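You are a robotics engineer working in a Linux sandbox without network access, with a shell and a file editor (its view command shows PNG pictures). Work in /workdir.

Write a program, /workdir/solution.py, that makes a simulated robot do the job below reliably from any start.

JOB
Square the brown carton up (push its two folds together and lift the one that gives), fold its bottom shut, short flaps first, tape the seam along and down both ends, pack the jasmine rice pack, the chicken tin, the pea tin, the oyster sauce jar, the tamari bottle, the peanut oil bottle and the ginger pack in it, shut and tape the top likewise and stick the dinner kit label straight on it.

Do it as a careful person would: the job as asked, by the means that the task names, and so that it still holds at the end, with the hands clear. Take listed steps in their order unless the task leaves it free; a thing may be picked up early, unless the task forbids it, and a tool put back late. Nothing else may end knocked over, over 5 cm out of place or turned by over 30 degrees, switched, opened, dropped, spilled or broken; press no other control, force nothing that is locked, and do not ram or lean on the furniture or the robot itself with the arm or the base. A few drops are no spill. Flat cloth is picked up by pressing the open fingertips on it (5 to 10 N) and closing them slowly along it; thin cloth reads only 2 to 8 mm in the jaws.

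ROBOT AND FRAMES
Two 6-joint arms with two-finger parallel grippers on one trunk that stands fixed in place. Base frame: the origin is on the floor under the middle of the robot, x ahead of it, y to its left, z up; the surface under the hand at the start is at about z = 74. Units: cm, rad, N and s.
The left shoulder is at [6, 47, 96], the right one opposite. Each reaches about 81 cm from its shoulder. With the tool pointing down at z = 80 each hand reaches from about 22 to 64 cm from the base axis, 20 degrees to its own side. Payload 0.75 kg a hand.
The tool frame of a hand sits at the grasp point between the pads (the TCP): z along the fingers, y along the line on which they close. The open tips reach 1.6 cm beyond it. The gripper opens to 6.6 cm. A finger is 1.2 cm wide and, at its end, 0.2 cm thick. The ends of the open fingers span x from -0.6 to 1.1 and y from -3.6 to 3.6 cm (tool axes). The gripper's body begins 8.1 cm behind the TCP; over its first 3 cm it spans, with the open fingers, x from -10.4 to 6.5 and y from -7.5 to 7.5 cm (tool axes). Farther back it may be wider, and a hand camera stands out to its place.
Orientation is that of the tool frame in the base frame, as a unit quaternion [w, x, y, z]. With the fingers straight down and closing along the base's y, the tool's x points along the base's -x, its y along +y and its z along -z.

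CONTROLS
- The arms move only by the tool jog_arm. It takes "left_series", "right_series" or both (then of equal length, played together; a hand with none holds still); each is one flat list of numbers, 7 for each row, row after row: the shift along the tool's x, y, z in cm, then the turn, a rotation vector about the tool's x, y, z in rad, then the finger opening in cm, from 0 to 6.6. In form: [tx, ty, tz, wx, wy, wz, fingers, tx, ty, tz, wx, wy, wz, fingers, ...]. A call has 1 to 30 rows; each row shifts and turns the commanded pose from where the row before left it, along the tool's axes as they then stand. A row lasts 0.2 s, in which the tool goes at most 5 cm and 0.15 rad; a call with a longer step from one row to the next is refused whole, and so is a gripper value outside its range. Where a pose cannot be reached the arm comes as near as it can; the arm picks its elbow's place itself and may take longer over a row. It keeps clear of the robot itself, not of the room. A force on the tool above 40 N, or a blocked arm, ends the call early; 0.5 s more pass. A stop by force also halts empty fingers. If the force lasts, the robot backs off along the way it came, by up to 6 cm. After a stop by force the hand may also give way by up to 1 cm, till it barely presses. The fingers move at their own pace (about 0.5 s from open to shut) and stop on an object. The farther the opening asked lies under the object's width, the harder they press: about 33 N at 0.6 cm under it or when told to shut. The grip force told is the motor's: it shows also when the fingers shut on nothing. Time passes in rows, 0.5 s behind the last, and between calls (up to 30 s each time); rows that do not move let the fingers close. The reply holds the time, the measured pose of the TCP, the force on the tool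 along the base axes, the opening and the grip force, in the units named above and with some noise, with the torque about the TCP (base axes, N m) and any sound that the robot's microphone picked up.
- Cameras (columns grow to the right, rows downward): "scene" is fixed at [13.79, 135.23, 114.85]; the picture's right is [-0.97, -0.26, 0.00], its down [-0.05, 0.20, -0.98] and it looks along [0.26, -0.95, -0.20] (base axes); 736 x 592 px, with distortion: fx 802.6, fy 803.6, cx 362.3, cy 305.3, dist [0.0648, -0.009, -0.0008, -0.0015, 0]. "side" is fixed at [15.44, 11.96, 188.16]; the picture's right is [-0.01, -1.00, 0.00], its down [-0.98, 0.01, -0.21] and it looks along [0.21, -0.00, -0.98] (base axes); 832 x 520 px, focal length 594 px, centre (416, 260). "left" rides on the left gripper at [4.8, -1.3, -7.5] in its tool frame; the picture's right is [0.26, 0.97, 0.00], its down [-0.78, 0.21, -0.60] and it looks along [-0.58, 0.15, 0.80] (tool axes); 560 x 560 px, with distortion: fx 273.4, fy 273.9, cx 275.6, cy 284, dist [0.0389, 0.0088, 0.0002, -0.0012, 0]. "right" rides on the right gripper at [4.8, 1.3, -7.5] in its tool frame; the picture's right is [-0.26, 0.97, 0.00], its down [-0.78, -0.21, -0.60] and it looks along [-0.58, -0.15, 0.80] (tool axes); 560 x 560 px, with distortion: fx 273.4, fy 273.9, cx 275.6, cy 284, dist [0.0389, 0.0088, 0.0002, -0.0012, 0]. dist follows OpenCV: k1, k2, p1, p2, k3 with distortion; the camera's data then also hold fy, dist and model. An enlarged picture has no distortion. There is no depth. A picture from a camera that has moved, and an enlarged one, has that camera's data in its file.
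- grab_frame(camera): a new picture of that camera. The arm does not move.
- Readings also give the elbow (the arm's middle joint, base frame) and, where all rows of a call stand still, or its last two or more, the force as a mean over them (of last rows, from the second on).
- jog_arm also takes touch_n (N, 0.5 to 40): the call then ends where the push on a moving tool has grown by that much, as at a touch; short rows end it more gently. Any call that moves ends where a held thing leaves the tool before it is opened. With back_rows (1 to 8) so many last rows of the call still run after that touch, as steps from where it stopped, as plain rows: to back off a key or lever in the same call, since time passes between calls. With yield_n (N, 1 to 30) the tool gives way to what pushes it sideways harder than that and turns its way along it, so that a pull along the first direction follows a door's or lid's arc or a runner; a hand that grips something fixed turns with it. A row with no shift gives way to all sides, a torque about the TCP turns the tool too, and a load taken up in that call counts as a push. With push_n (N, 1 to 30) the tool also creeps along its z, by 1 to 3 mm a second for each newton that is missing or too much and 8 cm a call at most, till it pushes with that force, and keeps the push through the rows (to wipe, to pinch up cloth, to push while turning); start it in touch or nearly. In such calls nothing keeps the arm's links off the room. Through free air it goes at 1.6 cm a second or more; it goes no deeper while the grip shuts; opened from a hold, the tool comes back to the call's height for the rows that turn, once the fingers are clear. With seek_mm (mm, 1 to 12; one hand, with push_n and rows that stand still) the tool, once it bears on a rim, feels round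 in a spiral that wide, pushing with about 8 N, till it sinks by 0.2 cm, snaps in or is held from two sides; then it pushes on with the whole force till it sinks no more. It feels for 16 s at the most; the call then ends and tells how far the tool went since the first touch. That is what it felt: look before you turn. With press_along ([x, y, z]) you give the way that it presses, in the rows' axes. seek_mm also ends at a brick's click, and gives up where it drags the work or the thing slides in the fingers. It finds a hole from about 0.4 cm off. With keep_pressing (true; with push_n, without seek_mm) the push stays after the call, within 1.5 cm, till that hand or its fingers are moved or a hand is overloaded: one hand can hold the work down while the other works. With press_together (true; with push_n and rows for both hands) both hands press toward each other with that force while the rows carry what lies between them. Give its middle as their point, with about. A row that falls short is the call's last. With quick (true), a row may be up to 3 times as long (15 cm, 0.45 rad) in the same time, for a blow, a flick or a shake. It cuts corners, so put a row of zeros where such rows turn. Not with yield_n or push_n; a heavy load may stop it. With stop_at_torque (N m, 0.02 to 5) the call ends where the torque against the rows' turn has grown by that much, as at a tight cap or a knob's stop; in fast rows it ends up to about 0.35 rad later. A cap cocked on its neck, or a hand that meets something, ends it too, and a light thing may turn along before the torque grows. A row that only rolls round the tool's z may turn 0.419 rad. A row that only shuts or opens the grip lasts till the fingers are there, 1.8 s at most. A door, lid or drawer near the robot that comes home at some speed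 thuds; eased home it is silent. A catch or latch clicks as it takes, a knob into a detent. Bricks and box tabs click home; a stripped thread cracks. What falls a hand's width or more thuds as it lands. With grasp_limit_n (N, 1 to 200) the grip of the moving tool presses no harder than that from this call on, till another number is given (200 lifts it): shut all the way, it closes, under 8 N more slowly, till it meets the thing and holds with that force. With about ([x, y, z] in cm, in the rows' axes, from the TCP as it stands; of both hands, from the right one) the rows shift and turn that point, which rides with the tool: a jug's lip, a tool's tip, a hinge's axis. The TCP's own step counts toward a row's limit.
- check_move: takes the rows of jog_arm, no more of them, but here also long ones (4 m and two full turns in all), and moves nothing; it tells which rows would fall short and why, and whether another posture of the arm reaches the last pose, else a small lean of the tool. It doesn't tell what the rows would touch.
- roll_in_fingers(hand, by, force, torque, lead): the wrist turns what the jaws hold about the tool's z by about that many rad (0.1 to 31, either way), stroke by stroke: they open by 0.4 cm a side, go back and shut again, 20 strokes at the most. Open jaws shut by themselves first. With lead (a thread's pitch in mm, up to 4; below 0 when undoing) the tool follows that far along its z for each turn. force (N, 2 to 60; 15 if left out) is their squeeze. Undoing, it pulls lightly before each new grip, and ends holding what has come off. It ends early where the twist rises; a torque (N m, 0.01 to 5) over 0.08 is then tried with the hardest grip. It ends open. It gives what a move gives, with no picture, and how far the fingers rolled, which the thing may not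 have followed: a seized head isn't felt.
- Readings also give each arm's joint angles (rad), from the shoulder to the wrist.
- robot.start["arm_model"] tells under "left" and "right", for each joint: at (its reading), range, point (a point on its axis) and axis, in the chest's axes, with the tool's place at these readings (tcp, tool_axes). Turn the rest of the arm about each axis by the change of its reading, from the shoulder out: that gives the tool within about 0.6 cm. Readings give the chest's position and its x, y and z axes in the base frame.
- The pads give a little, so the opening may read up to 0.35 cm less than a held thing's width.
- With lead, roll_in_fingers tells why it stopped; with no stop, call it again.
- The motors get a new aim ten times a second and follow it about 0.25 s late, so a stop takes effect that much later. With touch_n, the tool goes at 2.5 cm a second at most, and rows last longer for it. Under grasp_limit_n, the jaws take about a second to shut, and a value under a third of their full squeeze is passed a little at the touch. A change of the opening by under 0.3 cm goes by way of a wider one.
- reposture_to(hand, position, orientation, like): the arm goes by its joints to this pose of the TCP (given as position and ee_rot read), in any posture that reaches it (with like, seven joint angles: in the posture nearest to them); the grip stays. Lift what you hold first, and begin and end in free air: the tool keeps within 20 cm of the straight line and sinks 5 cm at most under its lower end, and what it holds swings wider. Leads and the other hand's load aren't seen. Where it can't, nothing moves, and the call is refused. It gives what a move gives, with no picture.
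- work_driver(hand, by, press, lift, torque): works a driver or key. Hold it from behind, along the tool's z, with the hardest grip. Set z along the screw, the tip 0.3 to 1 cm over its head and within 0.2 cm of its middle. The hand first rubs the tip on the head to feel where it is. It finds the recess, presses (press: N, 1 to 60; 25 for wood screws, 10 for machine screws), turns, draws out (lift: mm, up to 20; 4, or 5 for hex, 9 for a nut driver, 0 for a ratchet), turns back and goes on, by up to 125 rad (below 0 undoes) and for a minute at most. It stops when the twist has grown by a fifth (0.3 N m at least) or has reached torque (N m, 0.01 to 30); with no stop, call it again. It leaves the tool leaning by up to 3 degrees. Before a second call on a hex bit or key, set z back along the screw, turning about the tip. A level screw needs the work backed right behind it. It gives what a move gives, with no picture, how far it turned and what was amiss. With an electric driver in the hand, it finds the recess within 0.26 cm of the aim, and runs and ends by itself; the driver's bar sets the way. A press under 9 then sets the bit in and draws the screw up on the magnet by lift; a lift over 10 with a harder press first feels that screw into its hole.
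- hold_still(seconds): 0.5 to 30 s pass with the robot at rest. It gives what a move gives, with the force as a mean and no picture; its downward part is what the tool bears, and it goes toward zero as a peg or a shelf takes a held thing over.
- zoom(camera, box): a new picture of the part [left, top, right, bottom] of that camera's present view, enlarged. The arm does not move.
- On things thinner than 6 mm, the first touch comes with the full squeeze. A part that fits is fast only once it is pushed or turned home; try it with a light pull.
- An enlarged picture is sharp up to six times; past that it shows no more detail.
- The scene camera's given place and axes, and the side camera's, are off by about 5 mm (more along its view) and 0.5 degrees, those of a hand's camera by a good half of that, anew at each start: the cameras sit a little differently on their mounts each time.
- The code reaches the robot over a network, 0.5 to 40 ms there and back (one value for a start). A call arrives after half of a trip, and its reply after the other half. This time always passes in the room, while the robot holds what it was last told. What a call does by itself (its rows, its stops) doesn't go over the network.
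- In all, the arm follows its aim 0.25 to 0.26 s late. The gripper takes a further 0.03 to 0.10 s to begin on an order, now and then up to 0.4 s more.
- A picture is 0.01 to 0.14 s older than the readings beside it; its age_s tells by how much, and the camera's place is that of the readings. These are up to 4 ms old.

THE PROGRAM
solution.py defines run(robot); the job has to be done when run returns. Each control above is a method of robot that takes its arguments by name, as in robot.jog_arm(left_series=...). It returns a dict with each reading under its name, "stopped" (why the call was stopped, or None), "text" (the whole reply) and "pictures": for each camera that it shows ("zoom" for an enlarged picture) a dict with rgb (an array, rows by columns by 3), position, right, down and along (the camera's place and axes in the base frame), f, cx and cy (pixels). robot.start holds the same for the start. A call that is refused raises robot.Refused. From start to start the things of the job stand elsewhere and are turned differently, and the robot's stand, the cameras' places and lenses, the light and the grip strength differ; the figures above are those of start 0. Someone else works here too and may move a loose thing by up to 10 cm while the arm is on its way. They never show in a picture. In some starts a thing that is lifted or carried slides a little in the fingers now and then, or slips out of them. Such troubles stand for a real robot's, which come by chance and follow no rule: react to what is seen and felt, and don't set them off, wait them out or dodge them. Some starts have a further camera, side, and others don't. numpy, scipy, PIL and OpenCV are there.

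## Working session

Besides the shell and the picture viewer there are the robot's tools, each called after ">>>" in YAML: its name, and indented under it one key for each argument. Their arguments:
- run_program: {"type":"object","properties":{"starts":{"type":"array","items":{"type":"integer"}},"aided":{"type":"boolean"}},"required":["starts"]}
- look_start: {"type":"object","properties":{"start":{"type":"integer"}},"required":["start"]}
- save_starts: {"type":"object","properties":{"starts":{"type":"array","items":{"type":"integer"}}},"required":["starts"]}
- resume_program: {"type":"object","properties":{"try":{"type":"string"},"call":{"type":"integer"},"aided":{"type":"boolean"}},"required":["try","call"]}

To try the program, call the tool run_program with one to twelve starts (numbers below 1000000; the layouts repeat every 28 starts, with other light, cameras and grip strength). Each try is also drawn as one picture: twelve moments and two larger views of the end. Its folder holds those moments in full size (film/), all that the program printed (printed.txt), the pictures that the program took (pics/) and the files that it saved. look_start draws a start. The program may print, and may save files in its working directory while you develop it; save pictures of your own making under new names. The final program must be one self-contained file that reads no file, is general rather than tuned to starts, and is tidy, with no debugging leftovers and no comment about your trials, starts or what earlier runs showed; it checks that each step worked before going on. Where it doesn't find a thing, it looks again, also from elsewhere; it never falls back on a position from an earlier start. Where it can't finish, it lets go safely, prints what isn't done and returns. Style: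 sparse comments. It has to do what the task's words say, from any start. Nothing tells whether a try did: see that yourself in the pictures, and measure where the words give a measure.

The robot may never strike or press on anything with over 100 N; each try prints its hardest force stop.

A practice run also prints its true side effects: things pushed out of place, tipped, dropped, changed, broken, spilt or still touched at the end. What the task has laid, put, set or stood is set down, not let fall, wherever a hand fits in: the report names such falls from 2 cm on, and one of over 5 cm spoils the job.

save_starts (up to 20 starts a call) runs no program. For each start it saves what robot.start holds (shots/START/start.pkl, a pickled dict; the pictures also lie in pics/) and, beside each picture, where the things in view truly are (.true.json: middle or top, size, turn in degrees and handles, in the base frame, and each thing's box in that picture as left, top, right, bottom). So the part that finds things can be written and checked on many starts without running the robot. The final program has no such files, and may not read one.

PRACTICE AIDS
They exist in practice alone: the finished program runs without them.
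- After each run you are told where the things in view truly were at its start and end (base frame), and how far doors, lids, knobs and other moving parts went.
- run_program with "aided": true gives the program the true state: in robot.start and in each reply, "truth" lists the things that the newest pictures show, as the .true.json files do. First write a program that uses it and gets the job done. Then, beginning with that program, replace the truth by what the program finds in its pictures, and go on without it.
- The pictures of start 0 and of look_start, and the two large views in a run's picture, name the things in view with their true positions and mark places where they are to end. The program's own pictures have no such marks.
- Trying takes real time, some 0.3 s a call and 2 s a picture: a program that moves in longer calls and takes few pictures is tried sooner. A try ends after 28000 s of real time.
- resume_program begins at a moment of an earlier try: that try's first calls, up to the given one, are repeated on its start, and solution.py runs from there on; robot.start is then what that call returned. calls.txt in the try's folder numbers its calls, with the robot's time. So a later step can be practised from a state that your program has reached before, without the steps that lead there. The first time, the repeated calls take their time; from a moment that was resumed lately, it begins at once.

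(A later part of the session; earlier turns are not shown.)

```bash
cd /workdir/dev; cat kin.py motion.py
```

```text
import numpy as np
from scipy.spatial.transform import Rotation

TABLE = 74.0
SIDES = ('left', 'right')
SHOULDER = {'left': np.array([6.0, 47.0, 96.0]), 'right': np.array([6.0, -47.0, 96.0])}
UPPER, KINK, FORE, HAND = 30.58, 0.196, 30.0, 19.98
LOW = np.array([-3.05, -1.81, 0.25, -3.05, -1.83, -3.05])
HIGH = np.array([3.05, 1.22, 3.10, 3.05, 2.19, 3.05])
X, Y, Z = np.eye(3)


def vec(*a):
    return np.array(a, float)


def unit(v):
    v = np.asarray(v, float)
    return v / np.linalg.norm(v)


def rot(v):
    return Rotation.from_rotvec(v).as_matrix()


def rotvec(R):
    return Rotation.from_matrix(R).as_rotvec()


def turn(axis, degrees):
    return rot(unit(axis) * np.radians(degrees))


def rot_y(a):
    c, s = np.cos(a), np.sin(a)
    return np.array([[c, 0, s], [0, 1, 0], [-s, 0, c]])


def rot_z(a):
    c, s = np.cos(a), np.sin(a)
    return np.array([[c, -s, 0], [s, c, 0], [0, 0, 1]])


def wrap(a):
    return (a + np.pi) % (2 * np.pi) - np.pi


def pose(p, R=np.eye(3)):
    T = np.eye(4)
    T[:3, :3], T[:3, 3] = R, p
    return T


def inv(T):
    return pose(-T[:3, :3].T @ T[:3, 3], T[:3, :3].T)


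def apply(T, points):
    return np.asarray(points, float) @ T[:3, :3].T + T[:3, 3]


def aim(z, x):
    """Tool axes with the fingers along z and the camera toward x."""
    z = unit(z)
    x = unit(np.asarray(x, float) - z * np.dot(x, z))
    return np.column_stack([x, np.cross(z, x), z])


def chain(side, q):
    """Tool pose, and a point on each joint's axis with its direction."""
    R0 = rot_z(q[0])
    elbow = SHOULDER[side] + R0 @ rot_y(q[1] + KINK) @ Z * UPPER
    R2 = R0 @ rot_y(q[1] + q[2])
    wrist = elbow + R2[:, 2] * FORE
    R3 = R2 @ rot_z(q[3])
    R = R3 @ rot_y(q[4]) @ rot_z(q[5])
    points = np.array([SHOULDER[side], SHOULDER[side], elbow, wrist, wrist, wrist])
    axes = np.array([Z, R0[:, 1], R0[:, 1], R2[:, 2], R3[:, 1], R[:, 2]])
    return pose(wrist + R[:, 2] * HAND, R), points, axes


def jacobian(side, q):
    T, points, axes = chain(side, q)
    return np.vstack([np.cross(axes, T[:3, 3] - points).T, axes.T])


def postures(side, T):
    """Both wrist postures for a tool pose; none when it is out of reach."""
    R = T[:3, :3]
    w = T[:3, 3] - R[:, 2] * HAND - SHOULDER[side]
    d = np.linalg.norm(w)
    if not 12 < d < UPPER + FORE - 0.05:
        return []
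    bend = np.arccos((d * d - UPPER ** 2 - FORE ** 2) / (2 * UPPER * FORE))
    q0 = np.arctan2(w[1], w[0])
    q1 = np.arccos(w[2] / d) - np.arctan2(FORE * np.sin(bend), UPPER + FORE * np.cos(bend)) - KINK
    q2 = bend + KINK
    W = (rot_z(q0) @ rot_y(q1 + q2)).T @ R
    q3, q4, q5 = np.arctan2(W[1, 2], W[0, 2]), np.arccos(np.clip(W[2, 2], -1, 1)), np.arctan2(W[2, 1], -W[2, 0])
    return [vec(q0, q1, q2, q3, q4, q5), vec(q0, q1, q2, wrap(q3 + np.pi), -q4, wrap(q5 + np.pi))]


def joints(reply, side):
    s = -1 if side == 'left' else 1
    return np.delete(reply[side + '_joint angles'], 2) * vec(s, 1, 1, s, 1, s)


def tool_pose(reply, side):
    return pose(reply[side + '_position'], Rotation.from_quat(np.roll(reply[side + '_ee_rot'], -1)).as_matrix())


def blend(A, B, t):
    return pose(A[:3, 3] + t * (B[:3, 3] - A[:3, 3]), A[:3, :3] @ rot(t * rotvec(A[:3, :3].T @ B[:3, :3])))


def weight_torques(side, q):
    T, points, axes = chain(side, q)
    masses = ((0.8, 0.35 * points[1] + 0.65 * points[2], 2), (0.75, 0.4 * points[2] + 0.6 * points[3], 3),
              (1.0, points[3] + 9 * T[:3, 2], 6))
    torque = np.zeros(6)
    for mass, centre, n in masses:
        arm = centre - points[:n]
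        torque[:n] += 0.0981 * mass * (arm[:, 0] * axes[:n, 1] - arm[:, 1] * axes[:n, 0])
    return torque


def ease(q):
    return min((q - LOW).min(), (HIGH - q).min())
from kin import *

DROOP = vec(0, 2.7, 2.0, 5.0, 4.0, 0) / 1000
DRAG = vec(4, 16, 10, 5, 6, 5) / 1000
GIVE = vec(5, 8, 6, 40, 40, 55) / 1000
OPEN = 6.6


class Trouble(Exception):
    pass


class Arm:
    """Keeps the commanded joints and the measured errors of one arm."""

    weight, weight_at = 0.0, np.zeros(3)

    def __init__(self, side, reply):
        self.side = side
        self.sign = 1 if side == 'left' else -1
        self.errors = np.zeros(18)
        self.grip = OPEN
        self.read(reply)
        self.resync()

    def read(self, reply):
        self.reading = joints(reply, self.side)
        self.gap = reply[self.side + '_finger_gap']
        self.force = np.array(reply[self.side + '_contact_force'])

    def offset(self, q):
        return np.radians(self.errors[:6] + self.errors[6:12] * weight_torques(self.side, q))

    def support(self, q):
        """What the command needs on top of a posture to bear the arm and its load."""
        up = Z * self.weight / 100
        load = jacobian(self.side, q).T @ np.r_[up, np.cross(chain(self.side, q)[0][:3, :3] @ self.weight_at, up)]
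        return GIVE * load - DROOP * weight_torques(self.side, q)

    def resync(self):
        self.sent = chain(self.side, self.reading + self.support(self.reading))[0]
        self.q = self.reading + self.offset(self.reading)
        self.drag = np.zeros(6)
        self.trim = np.zeros(6)

    @property
    def goal(self):
        return chain(self.side, self.q)[0]

    @property
    def at(self):
        return chain(self.side, self.reading + self.offset(self.reading))[0]

    @property
    def lag(self):
        return self.at[:3, 3] - self.goal[:3, 3]

    def solve(self, T, like=None):
        like = self.q if like is None else like
        options = [q for q in postures(self.side, T) if ease(q - self.offset(q)) > 0]
        if not options:
            raise Trouble(f'the {self.side} hand cannot reach {T[:3, 3].round()}')
        return min(options, key=lambda q: np.abs(q - like).sum())

    def relaxed(self, T):
        """The posture for a pose that leaves the wrist the most room to turn."""
        return self.solve(T, np.zeros(6))

    def trace(self, way, q):
        """The joint track along a list of poses; None where it jumps or leaves the reach."""
        track = [q]
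        for A, B in zip(way, way[1:]):
            D = inv(A) @ B
            count = int(max(np.linalg.norm(D[:3, 3]) / 4, np.linalg.norm(rotvec(D[:3, :3])) / 0.2)) + 1
            for t in np.arange(1, count + 1) / count:
                options = postures(self.side, blend(A, B, t))
                q = min(options, key=lambda p: np.abs(p - q).sum(), default=None)
                if q is None or np.abs(q - track[-1]).max() > 0.8:
                    return None
                track.append(q)
        return track

    def entry(self, way):
        """The posture from which a list of poses can be followed, with its room to the joints' ends."""
        tracks = [self.trace(way, q) for q in postures(self.side, way[0])]
        rated = [(min(ease(q - self.offset(q)) for q in track), track[0]) for track in tracks if track]
        return max(rated, key=lambda r: r[0], default=(-1, None))

    def row(self, q):
        self.drag = np.clip(self.drag + (q - self.q) / 0.008, -1, 1)
        self.trim = self.trim * np.exp(-np.linalg.norm(q - self.q) / 0.5)
        self.q = q
        T = chain(self.side, q - self.offset(q) + self.support(q) + DRAG * self.drag + self.trim)[0]
        step = inv(self.sent) @ T
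        shift, spin = step[:3, 3], rotvec(step[:3, :3])
        shift, spin = shift / max(1, np.linalg.norm(shift) / 4.99), spin / max(1, np.linalg.norm(spin) / 0.149)
        self.sent = self.sent @ pose(shift, rot(spin))
        return [float(v) for v in (*shift, *spin, self.grip)]


class Hands:
    def __init__(self, robot):
        self.robot = robot
        self.arms = {side: Arm(side, robot.start) for side in SIDES}
        self.left, self.right = self.arms['left'], self.arms['right']
        self.reply = robot.start

    def note(self, reply):
        self.reply = reply
        for arm in self.arms.values():
            arm.read(reply)

    def play(self, tracks, **options):
        """Sends joint tracks of equal length; returns why it stopped early, or None."""
        count = len(next(iter(tracks.values())))
        for first in range(0, count, 30):
            series = {side + '_series': [v for q in track[first:first + 30] for v in self.arms[side].row(q)]
                      for side, track in tracks.items()}
            self.note(self.robot.jog_arm(**series, **options))
            why = self.reply['stopped'] or next((key for key in self.reply if 'out of reach' in key), None)
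            if why:
                for side in tracks:
                    self.arms[side].resync()
                return why
        return None

    def move(self, left=None, right=None, speed=18.0, **options):
        """Moves one or both hands straight through a pose or a list of poses."""
        ways = {side: [self.arms[side].goal] + (way if isinstance(way, list) else [way])
                for side, way in (('left', left), ('right', right)) if way is not None}
        legs = max(len(way) for way in ways.values()) - 1
        ways = {side: way + way[-1:] * (legs + 1 - len(way)) for side, way in ways.items()}
        steps = [[inv(way[k]) @ way[k + 1] for way in ways.values()] for k in range(legs)]
        spin = min(0.12, 0.02 * speed)
        clock = np.cumsum([0] + [max(max(np.linalg.norm(D[:3, 3]) / (0.2 * speed),
                                         np.linalg.norm(rotvec(D[:3, :3])) / spin, 1e-3) for D in step) for step in steps])
        rows = int(np.ceil(clock[-1]))
        tracks = {}
        for side, way in ways.items():
            q, tracks[side] = self.arms[side].q, []
            for s in np.interp(np.arange(1, rows + 1) * clock[-1] / rows, clock, np.arange(legs + 1)):
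                k = min(int(s), legs - 1)
                q = self.arms[side].solve(blend(way[k], way[k + 1], s - k), q)
                tracks[side].append(q)
        return self.play(tracks, **options)

    def swing(self, left=None, right=None):
        """Moves through free air by the joints."""
        ends = {side: q if q.ndim == 1 else self.arms[side].relaxed(q)
                for side, q in (('left', left), ('right', right)) if q is not None}
        rows = 1
        for side, q in ends.items():
            way = [chain(side, p)[0] for p in np.linspace(self.arms[side].q, q, 21)]
            for A, B in zip(way, way[1:]):
                D = inv(A) @ B
                rows = max(rows, 20 * np.linalg.norm(D[:3, 3]) / 4.2, 20 * np.linalg.norm(rotvec(D[:3, :3])) / 0.13)
            rows = max(rows, np.abs(q - self.arms[side].q).max() / 0.2)
        return self.play({side: np.linspace(self.arms[side].q, q, int(rows) + 2)[1:] for side, q in ends.items()})

    def settle(self, *sides, within=0.1, tries=5):
        """Trims the command until the hands read where they were sent."""
        for _ in range(tries):
            arms = [self.arms[side] for side in sides]
            arms = [arm for arm in arms if np.linalg.norm(arm.lag) > within]
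            if not arms:
                return
            for arm in arms:
                arm.trim = np.clip(arm.trim + 0.8 * (arm.q - arm.reading - arm.offset(arm.reading)), -0.04, 0.04)
            self.play({arm.side: [arm.q] for arm in arms})

    def grip(self, left=None, right=None, **options):
        tracks = {}
        for side, gap in (('left', left), ('right', right)):
            if gap is not None:
                self.arms[side].grip = gap
                tracks[side] = [self.arms[side].q]
        return self.play(tracks, **options)
```

```bash
cd /workdir/dev; cat room.py camera.py devutil.py dry.py; cat ../show.sh
```

```text
from kin import *


def block(T, low, high):
    """A box given by two corners in the frame T: three rows of axes, its middle and its half sizes."""
    low, high = np.asarray(low, float), np.asarray(high, float)
    return np.vstack([T[:3, :3].T, apply(T, (low + high) / 2), np.abs(high - low) / 2])


def gaps(A, B):
    """How far each box of A is at least from each box of B."""
    A, B = np.asarray(A)[:, None], np.asarray(B)[None]
    a, b = np.broadcast_arrays(A[..., :3, :], B[..., :3, :])
    mixed = np.cross(a[:, :, :, None], b[:, :, None]).reshape(*a.shape[:2], 9, 3)
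    between = A[..., 3:4, :] - B[..., 3:4, :]
    axes = np.concatenate([a, b, mixed, between], 2) + 1e-6
    axes /= np.linalg.norm(axes, axis=-1, keepdims=True)
    spread = sum((np.abs(axes @ own.swapaxes(-1, -2)) * boxes[..., 4:, :]).sum(-1) for own, boxes in ((a, A), (b, B)))
    return (np.abs((axes * between).sum(-1)) - spread).max(-1)


def finger_blocks(T, gap):
    return [block(T, (back, s * gap / 2, top), (front, s * (gap / 2 + thick), bottom)) for s in (-1, 1)
            for back, front, thick, top, bottom in ((-.6, 1, .6, 1.6, 0), (-1.2, 1.5, 1.4, 0, -2), (-2, 2.1, 2.2, -2, -4),
                                                    (-2.8, 2.8, 2.5, -4, -7.7))]


def body_blocks(T):
    return [block(T, (-3.6, -7.5, -7.7), (3, 7.5, -10.6)), block(T, (3, -3.5, -7.6), (7.5, 3.5, -12)),
            block(T, (-10.9, -2.5, -10.6), (3.5, 2.5, -14.6)), block(T, (-4, -4, -10.6), (4, 4, -23))]


def link_blocks(side, q):
    _, points, axes = chain(side, q)
    return [block(pose(a, aim(b - a, axes[1])), (-4, -4, -4), (4, 4, 33)) for a, b in (points[1:3], points[2:4])]


def arm_blocks(side, q, gap):
    T = chain(side, q)[0]
    return finger_blocks(T, gap) + body_blocks(T) + link_blocks(side, q)


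FIXED = [block(np.eye(4), (-30, -70, 0), (18.7, 70, 84)), block(np.eye(4), (20, -90, 0), (120, 90, TABLE))]
from motion import *
import cv2


def camera_pose(data):
    U, _, V = np.linalg.svd(np.column_stack([data['right'], data['down'], data['along']]))
    return pose(data['position'], U @ V)


def nudge(six):
    return pose(six[:3], rot(np.radians(six[3:6])))


class Picture:
    def __init__(self, data, place=None):
        self.rgb = np.ascontiguousarray(data['rgb'])
        self.place = camera_pose(data) if place is None else place
        self.focal = vec(data['f'], data.get('fy') or data['f'])
        self.centre = vec(data['cx'], data['cy'])
        self.dist = np.array(data['dist'] if data.get('dist') is not None else np.zeros(5), float)
        self.size = vec(*self.rgb.shape[1::-1])

    def project(self, points, place=None):
        c = apply(inv(self.place if place is None else place), points)
        depth = np.maximum(c[..., 2], 1e-3)
        x, y = np.clip(c[..., 0] / depth, -9, 9), np.clip(c[..., 1] / depth, -9, 9)
        k1, k2, p1, p2, _ = self.dist
        r = np.minimum(x * x + y * y, 2.5)
        gain = 1 + k1 * r + k2 * r * r
        bent = [x * gain + 2 * p1 * x * y + p2 * (r + 2 * x * x), y * gain + p1 * (r + 2 * y * y) + 2 * p2 * x * y]
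        return np.stack(bent, -1) * self.focal + self.centre

    def rays(self, pixels):
        K = np.array([[self.focal[0], 0, self.centre[0]], [0, self.focal[1], self.centre[1]], [0, 0, 1]])
        flat = cv2.undistortPoints(np.array(pixels, float).reshape(-1, 1, 2), K, self.dist)[:, 0]
        return np.column_stack([flat, np.ones(len(flat))]) @ self.place[:3, :3].T

    def on_level(self, pixels, z):
        rays, eye = self.rays(pixels), self.place[:3, 3]
        return eye + rays * ((z - eye[2]) / rays[:, 2:])

    def sample(self, points, image=None):
        """Colours at a grid of points in space."""
        uv = self.project(points).astype(np.float32)
        return cv2.remap(self.rgb if image is None else image, uv, None, cv2.INTER_LINEAR)
import pickle, os, time, cv2, traceback
from motion import *
np.set_printoptions(precision=1,suppress=True,linewidth=200)
LOG=open('log.txt','w')
def log(*a): print(*a,file=LOG,flush=True)
class Counting:
    def __init__(s,robot): s.r=robot; s.start=robot.start; s.Refused=robot.Refused; s.n=0; s.lastany=robot.start
    def __getattr__(s,name):
        def call(**k):
            s.n+=1; r=getattr(s.r,name)(**k); s.lastany=r
            if name=='jog_arm' and hasattr(s,'h'):
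                s.rec.append({k:(s.h.arms[k].sent.copy(),joints(r,k),r[k+'_contact_force'],r[k+'_wrist_torque'],s.h.arms[k].drag.copy()) for k in SIDES}); pickle.dump(s.rec,open('rec.pk','wb'))
            if r['stopped']: log('   !! call',s.n,'stopped:',r['stopped'])
            extra={a:b for a,b in r.items() if a not in KNOWN and 'joints allow' not in a and 'stopped' not in a and not a.startswith(('left_','right_'))}
            if extra and name!='zoom': log('   -- call',s.n,extra)
            if name=='jog_arm' and any('out of reach' in a for a in r): raise SystemExit
            return r
        return call
KNOWN={'stopped','text','time','chest position','chest axes','pictures','truth','taken','stops so far'}
def begin(robot,resume=None):
    robot=Counting(robot); h=Hands(robot); robot.h=h; robot.rec=[]
    if resume:
        st=pickle.load(open(f'/workdir/runs/{resume}.pkl','rb')); robot.n=st['n']
        for k in SIDES: h.arms[k].__dict__.update(st[k])
        h.mem=st['mem']
    else:
        c=pickle.load(open('/workdir/dev/calib.pkl','rb'))[tuple(robot.start['pictures']['scene']['position'])]
        for k in SIDES: h.arms[k].errors=c[k]; h.arms[k].resync()
        h.mem={}
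    return h
def mark(h,name):
    h.note(h.robot.hold_still(seconds=.5))
    pickle.dump({'n':h.robot.n,'mem':h.mem,**{k:h.arms[k].__dict__ for k in SIDES}},open(name+'.pkl','wb')); log('## mark',name,'call',h.robot.n)
def truth(h): return {t['name']:t for t in h.robot.lastany['truth']}
def pic(h,name,cam='scene',at=None,size=30):
    if at is None: r=h.robot.grab_frame(camera=cam); p=r['pictures'][cam]
    else:
        if cam not in h.mem or cam in SIDES: h.mem[cam]=h.robot.grab_frame(camera=cam)['pictures'][cam]
        p=h.mem[cam]; d=np.array(at)-p['position']; z=d@p['along']; u=p['cx']+p['f']*(d@p['right'])/z; v=p['cy']+p['f']*(d@p['down'])/z; s=p['f']*size/z
        H,W=p['rgb'].shape[:2]
        p=h.robot.zoom(camera=cam,box=[max(0,u-s),max(0,v-s*H/W),min(W,u+s),min(H,v+s*H/W)])['pictures']['zoom']
    im=p['rgb'][...,::-1].copy(); cv2.putText(im,name,(5,25),0,.8,(0,255,255),2); cv2.imwrite(f'v_{h.robot.n:03d}_{name}.jpg',im); return p
def state(h,tag=''):
    T=truth(h); o=[]
    for n,t in T.items():
        if 'now' in t and 'wall' not in n and abs(t['now'])>.5: o.append(''.join(w[0] for w in n.split()[2:4])+'=%.0f'%t['now'])
    if shear(h): o.append('S=%.1f'%shear(h)[0])
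    for n in('brown carton',):
        if n in T: o.append(f"{n[-3:]}{T[n]['centre']} y{T[n]['yaw']:g} t{T[n]['tilt']:g}")
    log(h.robot.n,tag,' '.join(sorted(o)),*[f"| {k[0]} e{a.at[:3,3]-a.goal[:3,3]} F{a.force.round().astype(int)} g{a.gap}" for k,a in h.arms.items()])
TIP=pose([0.25,0,1.6])
def tip(p,z,x): return pose(p,aim(z,x))@inv(TIP)
def lean(deg,toward): return -Z*np.cos(np.radians(deg))+unit(toward)*np.sin(np.radians(deg))
CAM={'left':pose([4.8,-1.3,-7.5],aim([-.577,.153,.802],[.257,.966,0])),'right':pose([4.8,1.3,-7.5],aim([-.577,-.153,.802],[-.257,.966,0]))}
def campose(side,pos,look,right): return pose(pos,aim(np.array(look)-pos,right))@inv(CAM[side])

START=int(os.getcwd().split('start')[-1]) if 'start' in os.getcwd() else -1
def cframe(h):
    t=truth(h)['brown carton']; return pose([*t['centre'][:2],74],turn(Z,t['yaw']+90))
def shear(h):
    return [180-t['now'] if 'back' in n else t['now'] for n,t in truth(h).items() if 'now' in t and 'wall' in n]
def view(side,target,dist,z,x):
    """tool pose with the target in the clear upper half of the hand camera"""
    R=aim(z,x); return pose(np.array(target)-R@(CAM[side][:3,3]+dist*unit([-.12,0,1])),R)
def gunstate(h,GT):
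    """where the gun's centre and handle point are in the frame where the hand thinks the gun is"""
    t=truth(h).get('red tape gun')
    if t: G=inv(h.right.at@inv(GT)); c=apply(G,t['centre']); k=apply(G,t['handles'][0]); d=c-k
    if t: log('     gun c',c,'yaw %.0f pitch %.0f'%(np.degrees(np.arctan2(d[1],d[0]))-10.3,np.degrees(np.arcsin(d[2]/9.5))),'tq',h.reply['right_wrist_torque'],'roterr',np.degrees(rotvec((inv(h.right.goal)@h.right.at)[:3,:3])))
def kframe(h,z=93.2):
    """standing carton: origin over its middle, x along the seam (away from the robot)"""
    t=truth(h)['brown carton']; R=turn(Z,t['yaw']+180); s=np.radians((shear(h) or [90])[0]); c=np.array(t['centre'])+R@[0,-8.2,0]-R@X*8.2*np.cos(s)
    return pose([c[0],c[1],z],R)
def gunfit(h,GT):
    t=truth(h).get('red tape gun')
    if not t: log('no gun seen'); return GT
    A=inv(h.right.at); c=apply(A,t['centre']); d=unit(c-apply(A,t['handles'][0])); y0=inv(GT)[:3,1]
    z=unit(np.cross(d,y0)); x=turn(z,-10.3)@d; G=pose(c,aim(z,x)); log('   gun in hand',c,'pitch %.0f yaw %.0f'%(np.degrees(np.arctan2(x[2],abs(x[0]))),np.degrees(np.arcsin(x[1]))),'roller',apply(G,[14.1,-5,0])); return inv(G)
def tframe(h,z=85.4):
    """upright carton, from its inside"""
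    t=truth(h)['brown carton']; R=turn(Z,t['yaw']); c=np.array(t['centre'])+R@[.3,-8.2,0]; return pose([c[0],c[1],z],R)
def fp(n,a,r,off,side=0):
    """point by a flap in the carton frame: n = outward unit, a = inward angle, off = on its outer face"""
    n=np.asarray(n,float); b=np.radians(a); hinge=n*[11.2,8.2,0]-Z*.4*abs(n[0]); return hinge+r*(Z*np.cos(b)-n*np.sin(b))+off*(n*np.cos(b)+Z*np.sin(b))+side*np.abs(np.cross(Z,n))
"""dry run of solution.py: perfect arms, truth frozen -> finds reach errors before a sim run"""
import sys,os,pickle,runpy; sys.path.insert(0,'/workdir/dev'); os.makedirs('/tmp/dry',exist_ok=True); os.chdir('/tmp/dry')
from room import *
import devutil; from devutil import *
class Fake(Hands):
    def __init__(s): pass
    def play(s,tracks,**o):
        n=len(next(iter(tracks.values()))); g=min(gaps(*[arm_blocks(k,tracks[k][i] if k in tracks else s.arms[k].q,s.arms[k].grip) for k in SIDES]).min() for i in range(n))
        if g<2: print('hands near',round(g,1),'line',[f.lineno for f in traceback.extract_stack() if 'solution' in f.filename])
        for k,t in tracks.items():
            a=s.arms[k]; j=np.abs(np.diff([a.q,*t],axis=0)).max()
            if j>.5: print('jump',k,round(j,2),t[-1])
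            a.q=t[-1]; a.reading=a.q-a.offset(a.q)
    def note(s,r): pass
class R:
    n=0
    def __getattr__(s,n): return lambda **k:{}
def begin(robot,resume):
    h=Fake(); st=pickle.load(open(f'/workdir/runs/{resume}.pkl','rb')); h.arms={}
    for k in SIDES: h.arms[k]=Arm.__new__(Arm); h.arms[k].__dict__.update(st[k])
    h.left,h.right=h.arms.values(); h.mem=st['mem']; h.robot=R(); h.reply={'right_wrist_torque':np.zeros(3)}; return h
devutil.begin=begin
for n in('state','pic','mark','gunstate'): setattr(devutil,n,lambda *a,**k:None)
devutil.tframe=lambda h,z=85.4:pose([39,-1,z],turn(Z,-25)); devutil.gunfit=lambda h,G:G; devutil.log=print; devutil.kframe=lambda h,z=93.2:pose([42.5,-6.9,z],turn(Z,-21))
runpy.run_path('/workdir/solution.py')['run'](None); print('dry ok')
#!/bin/bash
# show.sh [cols] [scale] [dir]
d=${3:-$(ls -d /workdir/runs/* | tail -1)}; echo $d; cat $d/log.txt | cut -c1-260; rm -f /workdir/v/a.jpg; ls $d/v_*.jpg >/dev/null 2>&1 && python3 /workdir/mont.py /workdir/v/a.jpg ${1:-3} ${2:-0.7} $d/v_*.jpg
```

```bash
cd /workdir/dev; for f in a2.py a3.py a4.py calposes.py truecam.py layouts.py; do echo "#### $f"; cat $f; done; cat ../mont.py
```

```text
#### a2.py
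import pickle,sys
from truecam import *
from scipy.ndimage import map_coordinates
np.set_printoptions(precision=2,suppress=True,linewidth=180)
def flat_edges():
    # carton frame: x toward top flaps, y left; origin front wall centre on table
    E=[]
    def zt(y): return 1.22 if y<-5 else 1.22-.56*(y+5)/16
    def zb(y): return 0 if y>-11 else .56*(-11-y)/16
    for s in(-1,1):
        for y in np.arange(-26,10.1,1):
            if abs(y+5)<1 or abs(y+11)<1: continue
            E.append(([s*(13.55 if y<-5 else 13.2),y,zt(y)],[s*(13.55 if y>-11 else 13.2),y,zb(y)],[s,0,0]))
    for x in np.arange(-12.5,12.6,1):
        if abs(abs(x)-5.5)<.6: continue
        i=0 if abs(x)<5.5 else .3
        E.append(([x,11-i,zt(11)],[x,11-i,0],[0,1,0])); E.append(([x,-27+i,zt(-27)],[x,-27+i,zb(-27)],[0,-1,0]))
    return np.array(E)
E=flat_edges()
def fit(p,W,dbg=None):
    im=cv2.GaussianBlur(p['rgb'].astype(np.float32),(0,0),.7); s=im.sum(2)
    b=(im[...,0]-im[...,2])/(s+10)
    C0=campose(p); x=np.zeros(6)
    cam=lambda x:C0@pose(x[:3],rot(x[3:]))
    A=apply(W,E[:,0]);B=apply(W,E[:,1]);N=E[:,2]@W[:3,:3].T;Tn=np.cross(N,Z)
    for rng in(40,30,20,12,8,5,4):
        C=cam(x); a=project(p,C,A); t=project(p,C,A+Tn*.1)-a; n=np.c_[t[:,1],-t[:,0]]; n/=np.linalg.norm(n,axis=1)[:,None]
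        n*=np.sign(((project(p,C,A+N*.1)-a)*n).sum(1))[:,None]
        P=np.where((((project(p,C,B)-a)*n).sum(1)>0)[:,None],B,A); a=project(p,C,P)
        k=np.arange(-rng-4,rng+4.1,.5); S=a[:,None]+k[None,:,None]*n[:,None]
        pb=map_coordinates(b,[S[...,1],S[...,0]],order=1,cval=np.nan); ps=map_coordinates(s,[S[...,1],S[...,0]],order=1)
        g=(pb[:,6:-10]-pb[:,10:-6])*(ps[:,16:]>250)*(pb[:,:-16]-pb[:,16:]>.1); g=np.nan_to_num(g)
        j=g.argmax(1); ok=g.max(1)>.04; q=a+k[8:-8][j][:,None]*n
        f=lambda x:np.r_[((project(p,cam(x),P)-q)*n).sum(1)[ok],x[:3]/(.3 if rng>15 else 3)]
        R=least_squares(f,x,loss='cauchy',f_scale=rng/6); x=R.x
    if dbg is not None:
        o=p['rgb'].copy()
        for u in project(p,cam(x),P): cv2.circle(o,tuple(u.round().astype(int).tolist()),1,(0,255,0),-1)
        dbg.append(o)
    good=abs(R.fun[:-3])<1.2
    return cam(x),(P[ok][good],q[ok][good],n[ok][good]),R.fun[:-3][good].std()
if __name__=='__main__':
  out={}
  for s in (10,11,24,26):
    log,shots=pickle.load(open(f'../runs/005_start{s}/data.pkl','rb'))
    t=shots[0][2][0]; W=pose([*t['centre'][:2],74],rot_z(np.radians(t['yaw']+90)))
    for side in SIDES:
        print(s,side)
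        for c,p,t,l in shots:
            if c!=side: continue
            C,obs,e=fit(p,W); T=tool_pose(l[0],side); Tt=C@inv(campose(p))@T
            out.setdefault((s,side),[]).append((l[0],{k:v for k,v in p.items() if k!='rgb'},C,obs))
            if s==24: print(len(obs[0]),round(e,2),'tcp err',Tt[:3,3]-T[:3,3],'rot tool',np.degrees(rotvec(T[:3,:3].T@Tt[:3,:3])),'base',np.degrees(rotvec(Tt[:3,:3]@T[:3,:3].T)),(inv(T)@campose(p))[:3,3])
  pickle.dump(out,open('cal.pkl','wb'))
#### a3.py
import pickle,sys
from truecam import *
np.set_printoptions(precision=2,suppress=True,linewidth=200)
D=pickle.load(open('cal.pkl','rb'))
def grav(side,q):
    T,P,A=chain(side,q)
    ms=[(0.8,(P[1]*.35+P[2]*.65),2),(0.75,(P[2]*.4+P[3]*.6),3),(1.0,P[3]+T[:3,2]*9+T[:3,0]*0.5,6)]
    t=np.zeros(6)
    for m,c,n in ms:
        for i in range(n): t[i]+=np.cross(c-P[i],-Z*m*9.81)@A[i]/100
    return t
for (s,side),V in D.items():
    V=[v for v in V if len(v[3][0])>70 and np.linalg.norm(v[2][:3,3]-v[1]['position'])<3]
    M=np.mean([inv(chain(side,joints(v[0],side))[0])@campose(v[1]) for v in V],0); U,_,Vt=np.linalg.svd(M[:3,:3]); M[:3,:3]=U@Vt
    Q=[postures(side,campose(v[1])@inv(M))[0] for v in V]; G=[grav(side,q) for q in Q]
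    for name,sig in [('off',[3]*6+[1e-4]*6+[.3]*3+[.3]*3+[1e-4]*12),('sag',[3]*6+[1]*6+[.3]*6+[1e-4]*12),('play',[3]*6+[1]*6+[.3]*6+[1]*6+[1e-4]*6),('base',[3]*6+[1]*6+[.3]*6+[1]*6+[.5]*6)]:
        sig=np.array(sig)
        def cam(x,i):
            T=chain(side,Q[i]+np.radians(x[:6]+x[6:12]*G[i]+x[18:24]*np.tanh(G[i]/.03)))[0]@M@pose(x[12:15],rot(np.radians(x[15:18])))
            S=pose(SHOULDER[side]); return S@pose(x[24:27],rot(np.radians(x[27:30])))@inv(S)@T
        def f(x):
            x=x*sig
            return np.concatenate([((project(v[1],cam(x,i),v[3][0])-v[3][1])*v[3][2]).sum(1) for i,v in enumerate(V)]+[x/sig])
        R=least_squares(f,np.zeros(30)); x=R.x*sig
        e=np.array([(cam(x,i)@inv(M))[:3,3]-(v[2]@inv(M))[:3,3] for i,v in enumerate(V)])
        print(s,side,name,len(V),'px %.2f'%R.fun[:-30].std(),'tcp',e.std(0),*(['off',x[:6],'sag',x[6:12],'mount',x[12:18],'play',x[18:24]] if name=='play' else []))
    #print(np.mean(G,0))
#### a4.py
import pickle,sys
from truecam import *
D=pickle.load(open('cal.pkl','rb')); out={}
for (s,side),V in D.items():
    V=[v for v in V if len(v[3][0])>70 and np.linalg.norm(v[2][:3,3]-v[1]['position'])<3]
    M=np.mean([inv(chain(side,joints(v[0],side))[0])@campose(v[1]) for v in V],0); U,_,Vt=np.linalg.svd(M[:3,:3]); M[:3,:3]=U@Vt
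    Q=[postures(side,campose(v[1])@inv(M))[0] for v in V]; G=[weight_torques(side,q) for q in Q]
    sig=np.array([1,1,1,2,2,4]+[1e-3,.1,.2,.5,.5,1e-3]+[.3]*6)
    cam=lambda x,i:chain(side,Q[i]+np.radians(x[:6]+x[6:12]*G[i]))[0]@M@pose(x[12:15],rot(np.radians(x[15:18])))
    f=lambda x:np.concatenate([((project(v[1],cam(x*sig,i),v[3][0])-v[3][1])*v[3][2]).sum(1)*.3 for i,v in enumerate(V)]+[x])
    x=least_squares(f,np.zeros(18)).x*sig
    key=tuple(pickle.load(open(f'../shots/{s}/start.pkl','rb'))['pictures']['scene']['position'])
    out.setdefault(key,{})[side]=x
    if s==24: print(side,M.round(4))
pickle.dump(out,open('calib.pkl','wb'))
#### calposes.py
from kin import *
CAM={'left':pose([4.8,-1.3,-7.5],aim([-.58,.15,.8],[.26,.97,0])),'right':pose([4.8,1.3,-7.5],aim([-.58,-.15,.8],[-.26,.97,0]))}
def poses(side,n,seed):
    rng=np.random.default_rng(seed); out=[]; sg=1 if side=='left' else -1
    while len(out)<n:
        p=vec(rng.uniform(22,55),sg*rng.uniform(14,42),rng.uniform(93,112))
        z=unit([rng.uniform(-.5,.8),-sg*rng.uniform(-.3,1.2),-1])
        a=rng.uniform(-np.pi,np.pi)
        T=pose(p,aim(z,[np.cos(a),np.sin(a),0])); C=T@CAM[side]
        d=unit(vec(46,3,74)-C[:3,3])
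        Q=postures(side,T)
        if not Q or d@C[:3,2]<.93 or d@C[:3,1]>-.1: continue
        q=Q[0]
        if (q<LOW+.2).any() or (q>HIGH-.2).any() or q[4]<.4 or abs(q[3])>1.2 or abs(q[5])>2: continue
        out.append(T)
    return out
#### truecam.py
from kin import *
import cv2
from scipy.optimize import least_squares
def campose(p):
    R=np.column_stack([p['right'],p['down'],p['along']]); U,_,V=np.linalg.svd(R)
    return pose(p['position'],U@V)
def project(p,C,P):
    c=apply(inv(C),P); x=c[...,0]/c[...,2]; y=c[...,1]/c[...,2]
    k1,k2,p1,p2,k3=p.get('dist',np.zeros(5)); r=x*x+y*y; g=1+k1*r+k2*r*r
    return np.stack([p['cx']+p['f']*(x*g+2*p1*x*y+p2*(r+2*x*x)),p['cy']+p.get('fy',p['f'])*(y*g+p1*(r+2*y*y)+2*p2*x*y)],-1)
def model(t):
    n=t['name']
    if 'size' not in t or 'centre' not in t or t.get('tilt',0)>1: return None
    s=np.array(t['size'])/2
    if n in('jasmine rice pack','ginger pack','dinner kit label'):
        P=np.array([[a,b,c] for a in(-1,1) for b in(-1,1) for c in(-1,1)])*s
    elif n in('chicken tin','pea tin'):
        a=np.linspace(0,6.283,24); P=np.array([[np.cos(u),np.sin(u),c] for u in a for c in(-1,1)])*s
    else: return None
    return P@rot_z(np.radians(t['yaw'])).T+t['centre']
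#### layouts.py
from kin import *
import json,glob,cv2,pickle
def load(s):
    T={}
    for f in sorted(glob.glob(f'/workdir/shots/{s}/**/*.true.json',recursive=True)):
        j=json.load(open(f)); j=j if isinstance(j,list) else j.get('things',j)
        for t in j: T[t['name']]=t
    return T
ITEMS=['jasmine rice pack','chicken tin','pea tin','oyster sauce jar','tamari bottle','peanut oil bottle','ginger pack']
if __name__=='__main__':
    tiles=[]
    for s in range(28):
        T=load(s); k=2.4; im=np.full((170,290,3),255,np.uint8); px=lambda p:np.int32(np.stack([145-k*np.array(p)[...,1],170-k*(np.array(p)[...,0]-14)],-1))
        for x in range(20,90,10): cv2.line(im,px([x,60]),px([x,-60]),(225,225,225))
        for y in range(-50,60,10): cv2.line(im,px([14,y]),px([90,y]),(225,225,225) if y else (150,150,150))
        def rect(t,x0,x1,y0,y1,c,dy=0): cv2.polylines(im,[px(apply(pose(t['centre'],turn(Z,t['yaw']+dy)),[[x0,y0,0],[x1,y0,0],[x1,y1,0],[x0,y1,0]]))],True,c)
        rect(T['brown carton'],-13.5,13.5,-27,11,(0,90,160),90)
        if 'red tape gun' in T:
            g=T['red tape gun']; rect(g,-15.3,-2,-2.7,-.7,(0,0,255)); rect(g,-1,9.4,-4,6.3,(0,120,255)); rect(g,12.8,15.3,-6.2,-3.7,(0,0,0))
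        rect(T['dinner kit label'],-3.8,3.8,-5.7,5.7,(200,0,200))
        for n in ITEMS:
            if n in T: cv2.circle(im,px(T[n]['centre']),int(k*T[n]['size'][0]/2),(0,140,0))
        st=pickle.load(open(f'/workdir/shots/{s}/start.pkl','rb'))
        cv2.putText(im,str(s)+(' S' if 'side' in st['pictures'] else ''),(3,14),0,.5,(0,0,0)); im[:,-1]=0; im[-1]=0; tiles.append(im)
    cv2.imwrite('../v/a.png',np.vstack([np.hstack(tiles[i:i+7]) for i in range(0,28,7)]))
import sys
from PIL import Image
def mont(files,out,cols,scale=1.0):
    ims=[Image.open(f).convert('RGB') if isinstance(f,str) else f for f in files]
    w=int(max(i.width for i in ims)*scale);h=int(max(i.height for i in ims)*scale)
    rows=(len(ims)+cols-1)//cols
    M=Image.new('RGB',(w*cols,h*rows))
    for k,i in enumerate(ims):
        M.paste(i.resize((int(i.width*scale),int(i.height*scale)),Image.LANCZOS),((k%cols)*w,(k//cols)*h))
    M.save(out)
if __name__=='__main__':
    mont(sys.argv[4:],sys.argv[1],int(sys.argv[2]),float(sys.argv[3]))
```

```bash
cd /workdir/runs; for r in 017 029 030 035 036; do echo "#### $r"; cat ${r}_*/solution.py; done
```

```text
#### 017
import sys; sys.path.insert(0,'/workdir/dev')
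from devutil import *
def run(robot):
    h=begin(robot,'016_start26/sq'); F=pose([44.7,8,74]); hA,hC=.38,.75
    def P(s,y,z,t=20):
        R=aim(lean(t,-s*Y),-s*Y); T=F@pose([0,y,z],R); return T@pose([-.8,0,-1.6])
    def go(a,sq,tl,tr=20):
        c,s=np.cos(np.radians(a)),np.sin(np.radians(a))
        h.move(P(1,11-sq,1.1*np.sin(np.radians(tl)),tl),P(-1,-11-16*c+sq,hC-.56+16*s,tr),speed=4); state(h,a)
    for a,sq,tl in((20,1.5,20),(35,1,20),(50,.7,22),(65,.5,26),(80,.4,32),(90,.3,35)): go(a,sq,tl)
    pic(h,'90','scene',F[:3,3]+[0,0,8],25); pic(h,'90','side',F[:3,3],30)
    mark(h,'up')
    h.move(right=P(-1,-14,16)); state(h); h.move(right=P(-1,-22,18)); state(h); h.move(right=P(-1,-30,22)); state(h)
    mark(h,'free'); state(h)
    g=vec(52,-31,77)
    for n,p,r in(('top',g+[-3,0,22],-Y),('l',g+[2,17,12],X),('r',g+[-4,-17,12],X)):
        try: h.swing(right=campose('right',p,g,r if n!='l' else -X)); pic(h,n,'right',g,12)
        except Trouble as e: log(e)
    state(h)
#### 029
import sys; sys.path.insert(0,'/workdir/dev')
from devutil import *
def run(robot):
    h=begin(robot,'017_start26/free'); F=cframe(h); th=shear(h)[0]
    h.move(pose([0,3,0])@h.left.goal,speed=4); h.left.grip=h.right.grip=4.5; h.move(pose([-3,5,25])@h.left.goal,pose([-8,0,8])@h.right.goal)
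    W=F@pose([0,11,.32],turn(X,180-th))
    WT=tip([-11.3,10,-.16],turn(Z,-45)@X,-Y); back=pose([0,0,-6])
    h.swing(right=pose([0,0,5])@W@WT@back); h.move(right=[W@WT@back,W@WT],speed=8); h.grip(right=0); state(h); mark(h,'grip')
    E=pose([52,4,87.7],np.column_stack([-Z,-Y,-X]))
    h.move(right=pose([0,0,14])@W@WT); log(h.right.q,h.right.relaxed(E@WT))
    h.swing(right=pose([-2,0,6])@E@WT); state(h); h.move(right=E@WT,speed=6); state(h); pic(h,'t','scene',[45,3,88],25)
    mark(h,'stood'); log(truth(h).get('brown carton right bottom flap')); th=shear(h)[0]
    def L(a): return tip([52-22*np.sin(np.radians(a))-.16,4-9-22*np.cos(np.radians(a)),98.6],lean(30,-Y),Y)
    h.swing(pose([0,4,7])@L(th)); h.move(L(th),speed=8); h.grip(left=0); state(h); pic(h,'both','side',[45,-5,95],25); mark(h,'both')
    now=[th]
    def go(a):
        A=np.linspace(now[0],a,int(abs(a-now[0])/8)+2)[1:]; now[0]=a; S=lambda a:pose([-3*np.clip((a-38)/50,0,1),-10*(a-38)/130,0])
        h.move([S(a)@L(a) for a in A],[S(a)@E@WT for a in A],speed=12); state(h,a)
    for a,b in((130,65),(150,75),(168,88)):
        go(a); pic(h,str(a),'side',[45,0,95],25); go(b); h.grip(left=6.6); state(h,'rest'); mark(h,f'r{a}'); h.grip(left=0)
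#### 030
import sys; sys.path.insert(0,'/workdir/dev')
from devutil import *
def run(robot):
    h=begin(robot,'029_start26/stood'); th=shear(h)[0]
    WT=tip([-11.3,10,-.16],turn(Z,-45)@X,-Y)
    E=pose([52,4,88.2],np.column_stack([-Z,-Y,-X]))
    def L(a): return tip([52-22*np.sin(np.radians(a))-.16,4-6-22*np.cos(np.radians(a)),99.3],lean(45,-Y),Y)
    S=lambda a:pose([-3,7-10*(a-47)/120,0])
    h.move(right=S(th)@E@WT); state(h); th=shear(h)[0]
    h.swing(S(th)@L(th)@pose([0,0,-7])); h.move(S(th)@L(th),speed=8); h.grip(left=0); state(h); pic(h,'both','side',[45,-5,95],25); mark(h,'both')
    now=[th]
    def go(a):
        A=np.linspace(now[0],a,int(abs(a-now[0])/8)+2)[1:]; now[0]=a
        h.move([S(a)@L(a) for a in A],[S(a)@E@WT for a in A],speed=12); state(h,a)
    for a,b in((130,65),(150,75),(168,88)):
        go(a); pic(h,str(a),'side',[45,0,95],25); go(b); h.grip(left=6.6); state(h,'rest'); mark(h,f'r{a}'); h.grip(left=0)
#### 035
import sys; sys.path.insert(0,'/workdir/dev')
from devutil import *
def run(robot):
    h=begin(robot,'033_start26/near')
    C=vec(42.7,-.9,92.8)
    h.left.grip=4.5
    LP=tip(C+[-5,8.1,6.5],lean(10,X),X)
    h.move(pose([0,4,12])@h.left.goal); h.swing(pose([0,0,6])@LP); h.move(LP,speed=8); h.grip(left=0); state(h)
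    h.move(pose([0,.6,0])@LP); state(h)
    h.grip(right=4); h.move(right=h.right.goal@pose([0,0,-6])); h.right.grip=6.6
    h.move(right=pose([-4,-10,4])@h.right.goal); LP=pose([-4,-4.6,0])@LP; h.move([pose([0,0,1])@h.left.goal,pose([0,0,1])@LP,LP],speed=6); C=C+[-4,-4.6,0]; state(h); mark(h,'held')
    def R(x,z): return tip(C+[11.2-x+3.3,3,z],lean(20,Y+X),-Y)
    h.right.grip=0
    def R0(x,z,l=20): return tip(C+[11.2-x,3,z],lean(l,Y+.8*X),-Y)
    h.swing(right=R0(-2,11,40)); h.move(right=[R0(-2,6.5,35),R0(1,6.5,35),R0(4,4,30),R0(4.5,0,25),R0(3.5,-3.3,20),R0(2.2,-3.8,20)],speed=6); state(h)
    h.note(h.robot.hold_still(seconds=10)); state(h)
    h.move(right=[R0(4,-2),R0(5,4,30),R0(7,12,40)],speed=8); state(h,'rest'); pic(h,'a','side',[45,0,95],25); mark(h,'short')
    def RL(a,r=6,off=.4):
        b=np.radians(a); return tip(C+[3,-8.2+r*np.sin(b)-off*np.cos(b),.4+r*np.cos(b)+off*np.sin(b)],lean(35,Y),Y)
    h.swing(right=pose([0,-2,6])@RL(0)); h.move(right=pose([0,-2,0])@RL(0)); h.move(right=[RL(a) for a in range(0,93,13)],speed=6); state(h); pic(h,'b','side',[45,0,95],25)
    def LL(a,r=6,off=.4):
        b=np.radians(a); return tip(C+[-5,8.2-r*np.sin(b)+off*np.cos(b),.4+r*np.cos(b)+off*np.sin(b)],lean(35,-Y),-Y)
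    h.grip(left=4); h.move(pose([0,0,6])@LP); h.left.grip=0; h.swing(pose([0,3,6])@LL(0)); h.move(pose([0,2,0])@LL(0),RL(91,4.5)); state(h); mark(h,'one')
    h.move([LL(a,5) for a in range(0,93,13)],speed=6); state(h); pic(h,'c','side',[45,0,95],25); pic(h,'c','scene',[45,0,90],25); mark(h,'long')
#### 036
import sys; sys.path.insert(0,'/workdir/dev')
from devutil import *
def run(robot):
    h=begin(robot,'035_start26/short'); C=vec(38.6,-5.5,93.2)
    h.move(right=pose([2,-10,0])@h.right.goal); h.grip(left=4); h.move(pose([0,0,5])@h.left.goal)
    def L(s,a,r=6,off=.5):
        b=np.radians(a); return tip(C+[0,s*(8.2-r*np.sin(b)+off*np.cos(b)),r*np.cos(b)+off*np.sin(b)],lean(40,-s*Y),-s*Y)
    h.left.grip=h.right.grip=6.6
    h.swing(*[pose([0,2*s,6])@L(s,0) for s in(1,-1)]); h.move(*[pose([0,2*s,0])@L(s,0) for s in(1,-1)])
    h.move(*[[L(s,a,6-a/90) for a in range(0,93,13)] for s in(1,-1)],speed=6); state(h); pic(h,'a','side',[40,-5,95],25); mark(h,'long')
    H=tip(C+[-7,0,.3],lean(40,X-Y),Y-X)
    h.move(pose([-3,12,9])@L(1,90,5)); h.swing(pose([0,12,9])@H); h.move(right=pose([5,0,0])@h.right.goal); h.move([pose([0,2.5,7])@H,pose([0,1.5,3])@H,H],speed=10); state(h)
    G=pose([46.1,-33.6,76.9],turn(Z,10)); G0=pose([-5,-1.7,0.5],aim(-Z,-X))
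    h.right.grip=4.5; h.move(right=pose([0,-15,8])@h.right.goal); state(h)
    h.swing(right=pose([0,0,22])@G@G0); h.move(right=G@G0,speed=10); h.settle('right',within=.2); h.grip(right=0); h.move(right=pose([0,0,25])@G@G0,speed=10)
    GT=inv(pose([-1.2,.4,-3.65],turn(Y,43.5)))@G0; gunstate(h,GT); mark(h,'gun')
    def P(x,z,a): return pose(C+[x,0,z],np.column_stack([-Z,X,-Y])@turn(Z,a))@pose([-14.1,5,0])@GT
    h.swing(right=pose([0,-14,0])@P(13.8,-4,6)); h.move(right=P(13.8,-4,6)); h.settle('right',within=.3); state(h); gunstate(h,GT); pic(h,'b','scene',[48,-5,98],16); mark(h,'wall')
    h.move(right=P(12,-4,6),speed=4); state(h); h.move(right=[P(12,0,8),P(11.7,.9,12),P(11,1.1,15)],speed=3); state(h); pic(h,'c','scene',[48,-5,95],10)
    h.move(right=P(5,1.1,15),speed=3); state(h); pic(h,'d','side',[46,-5,95],12); pic(h,'e','right')
```

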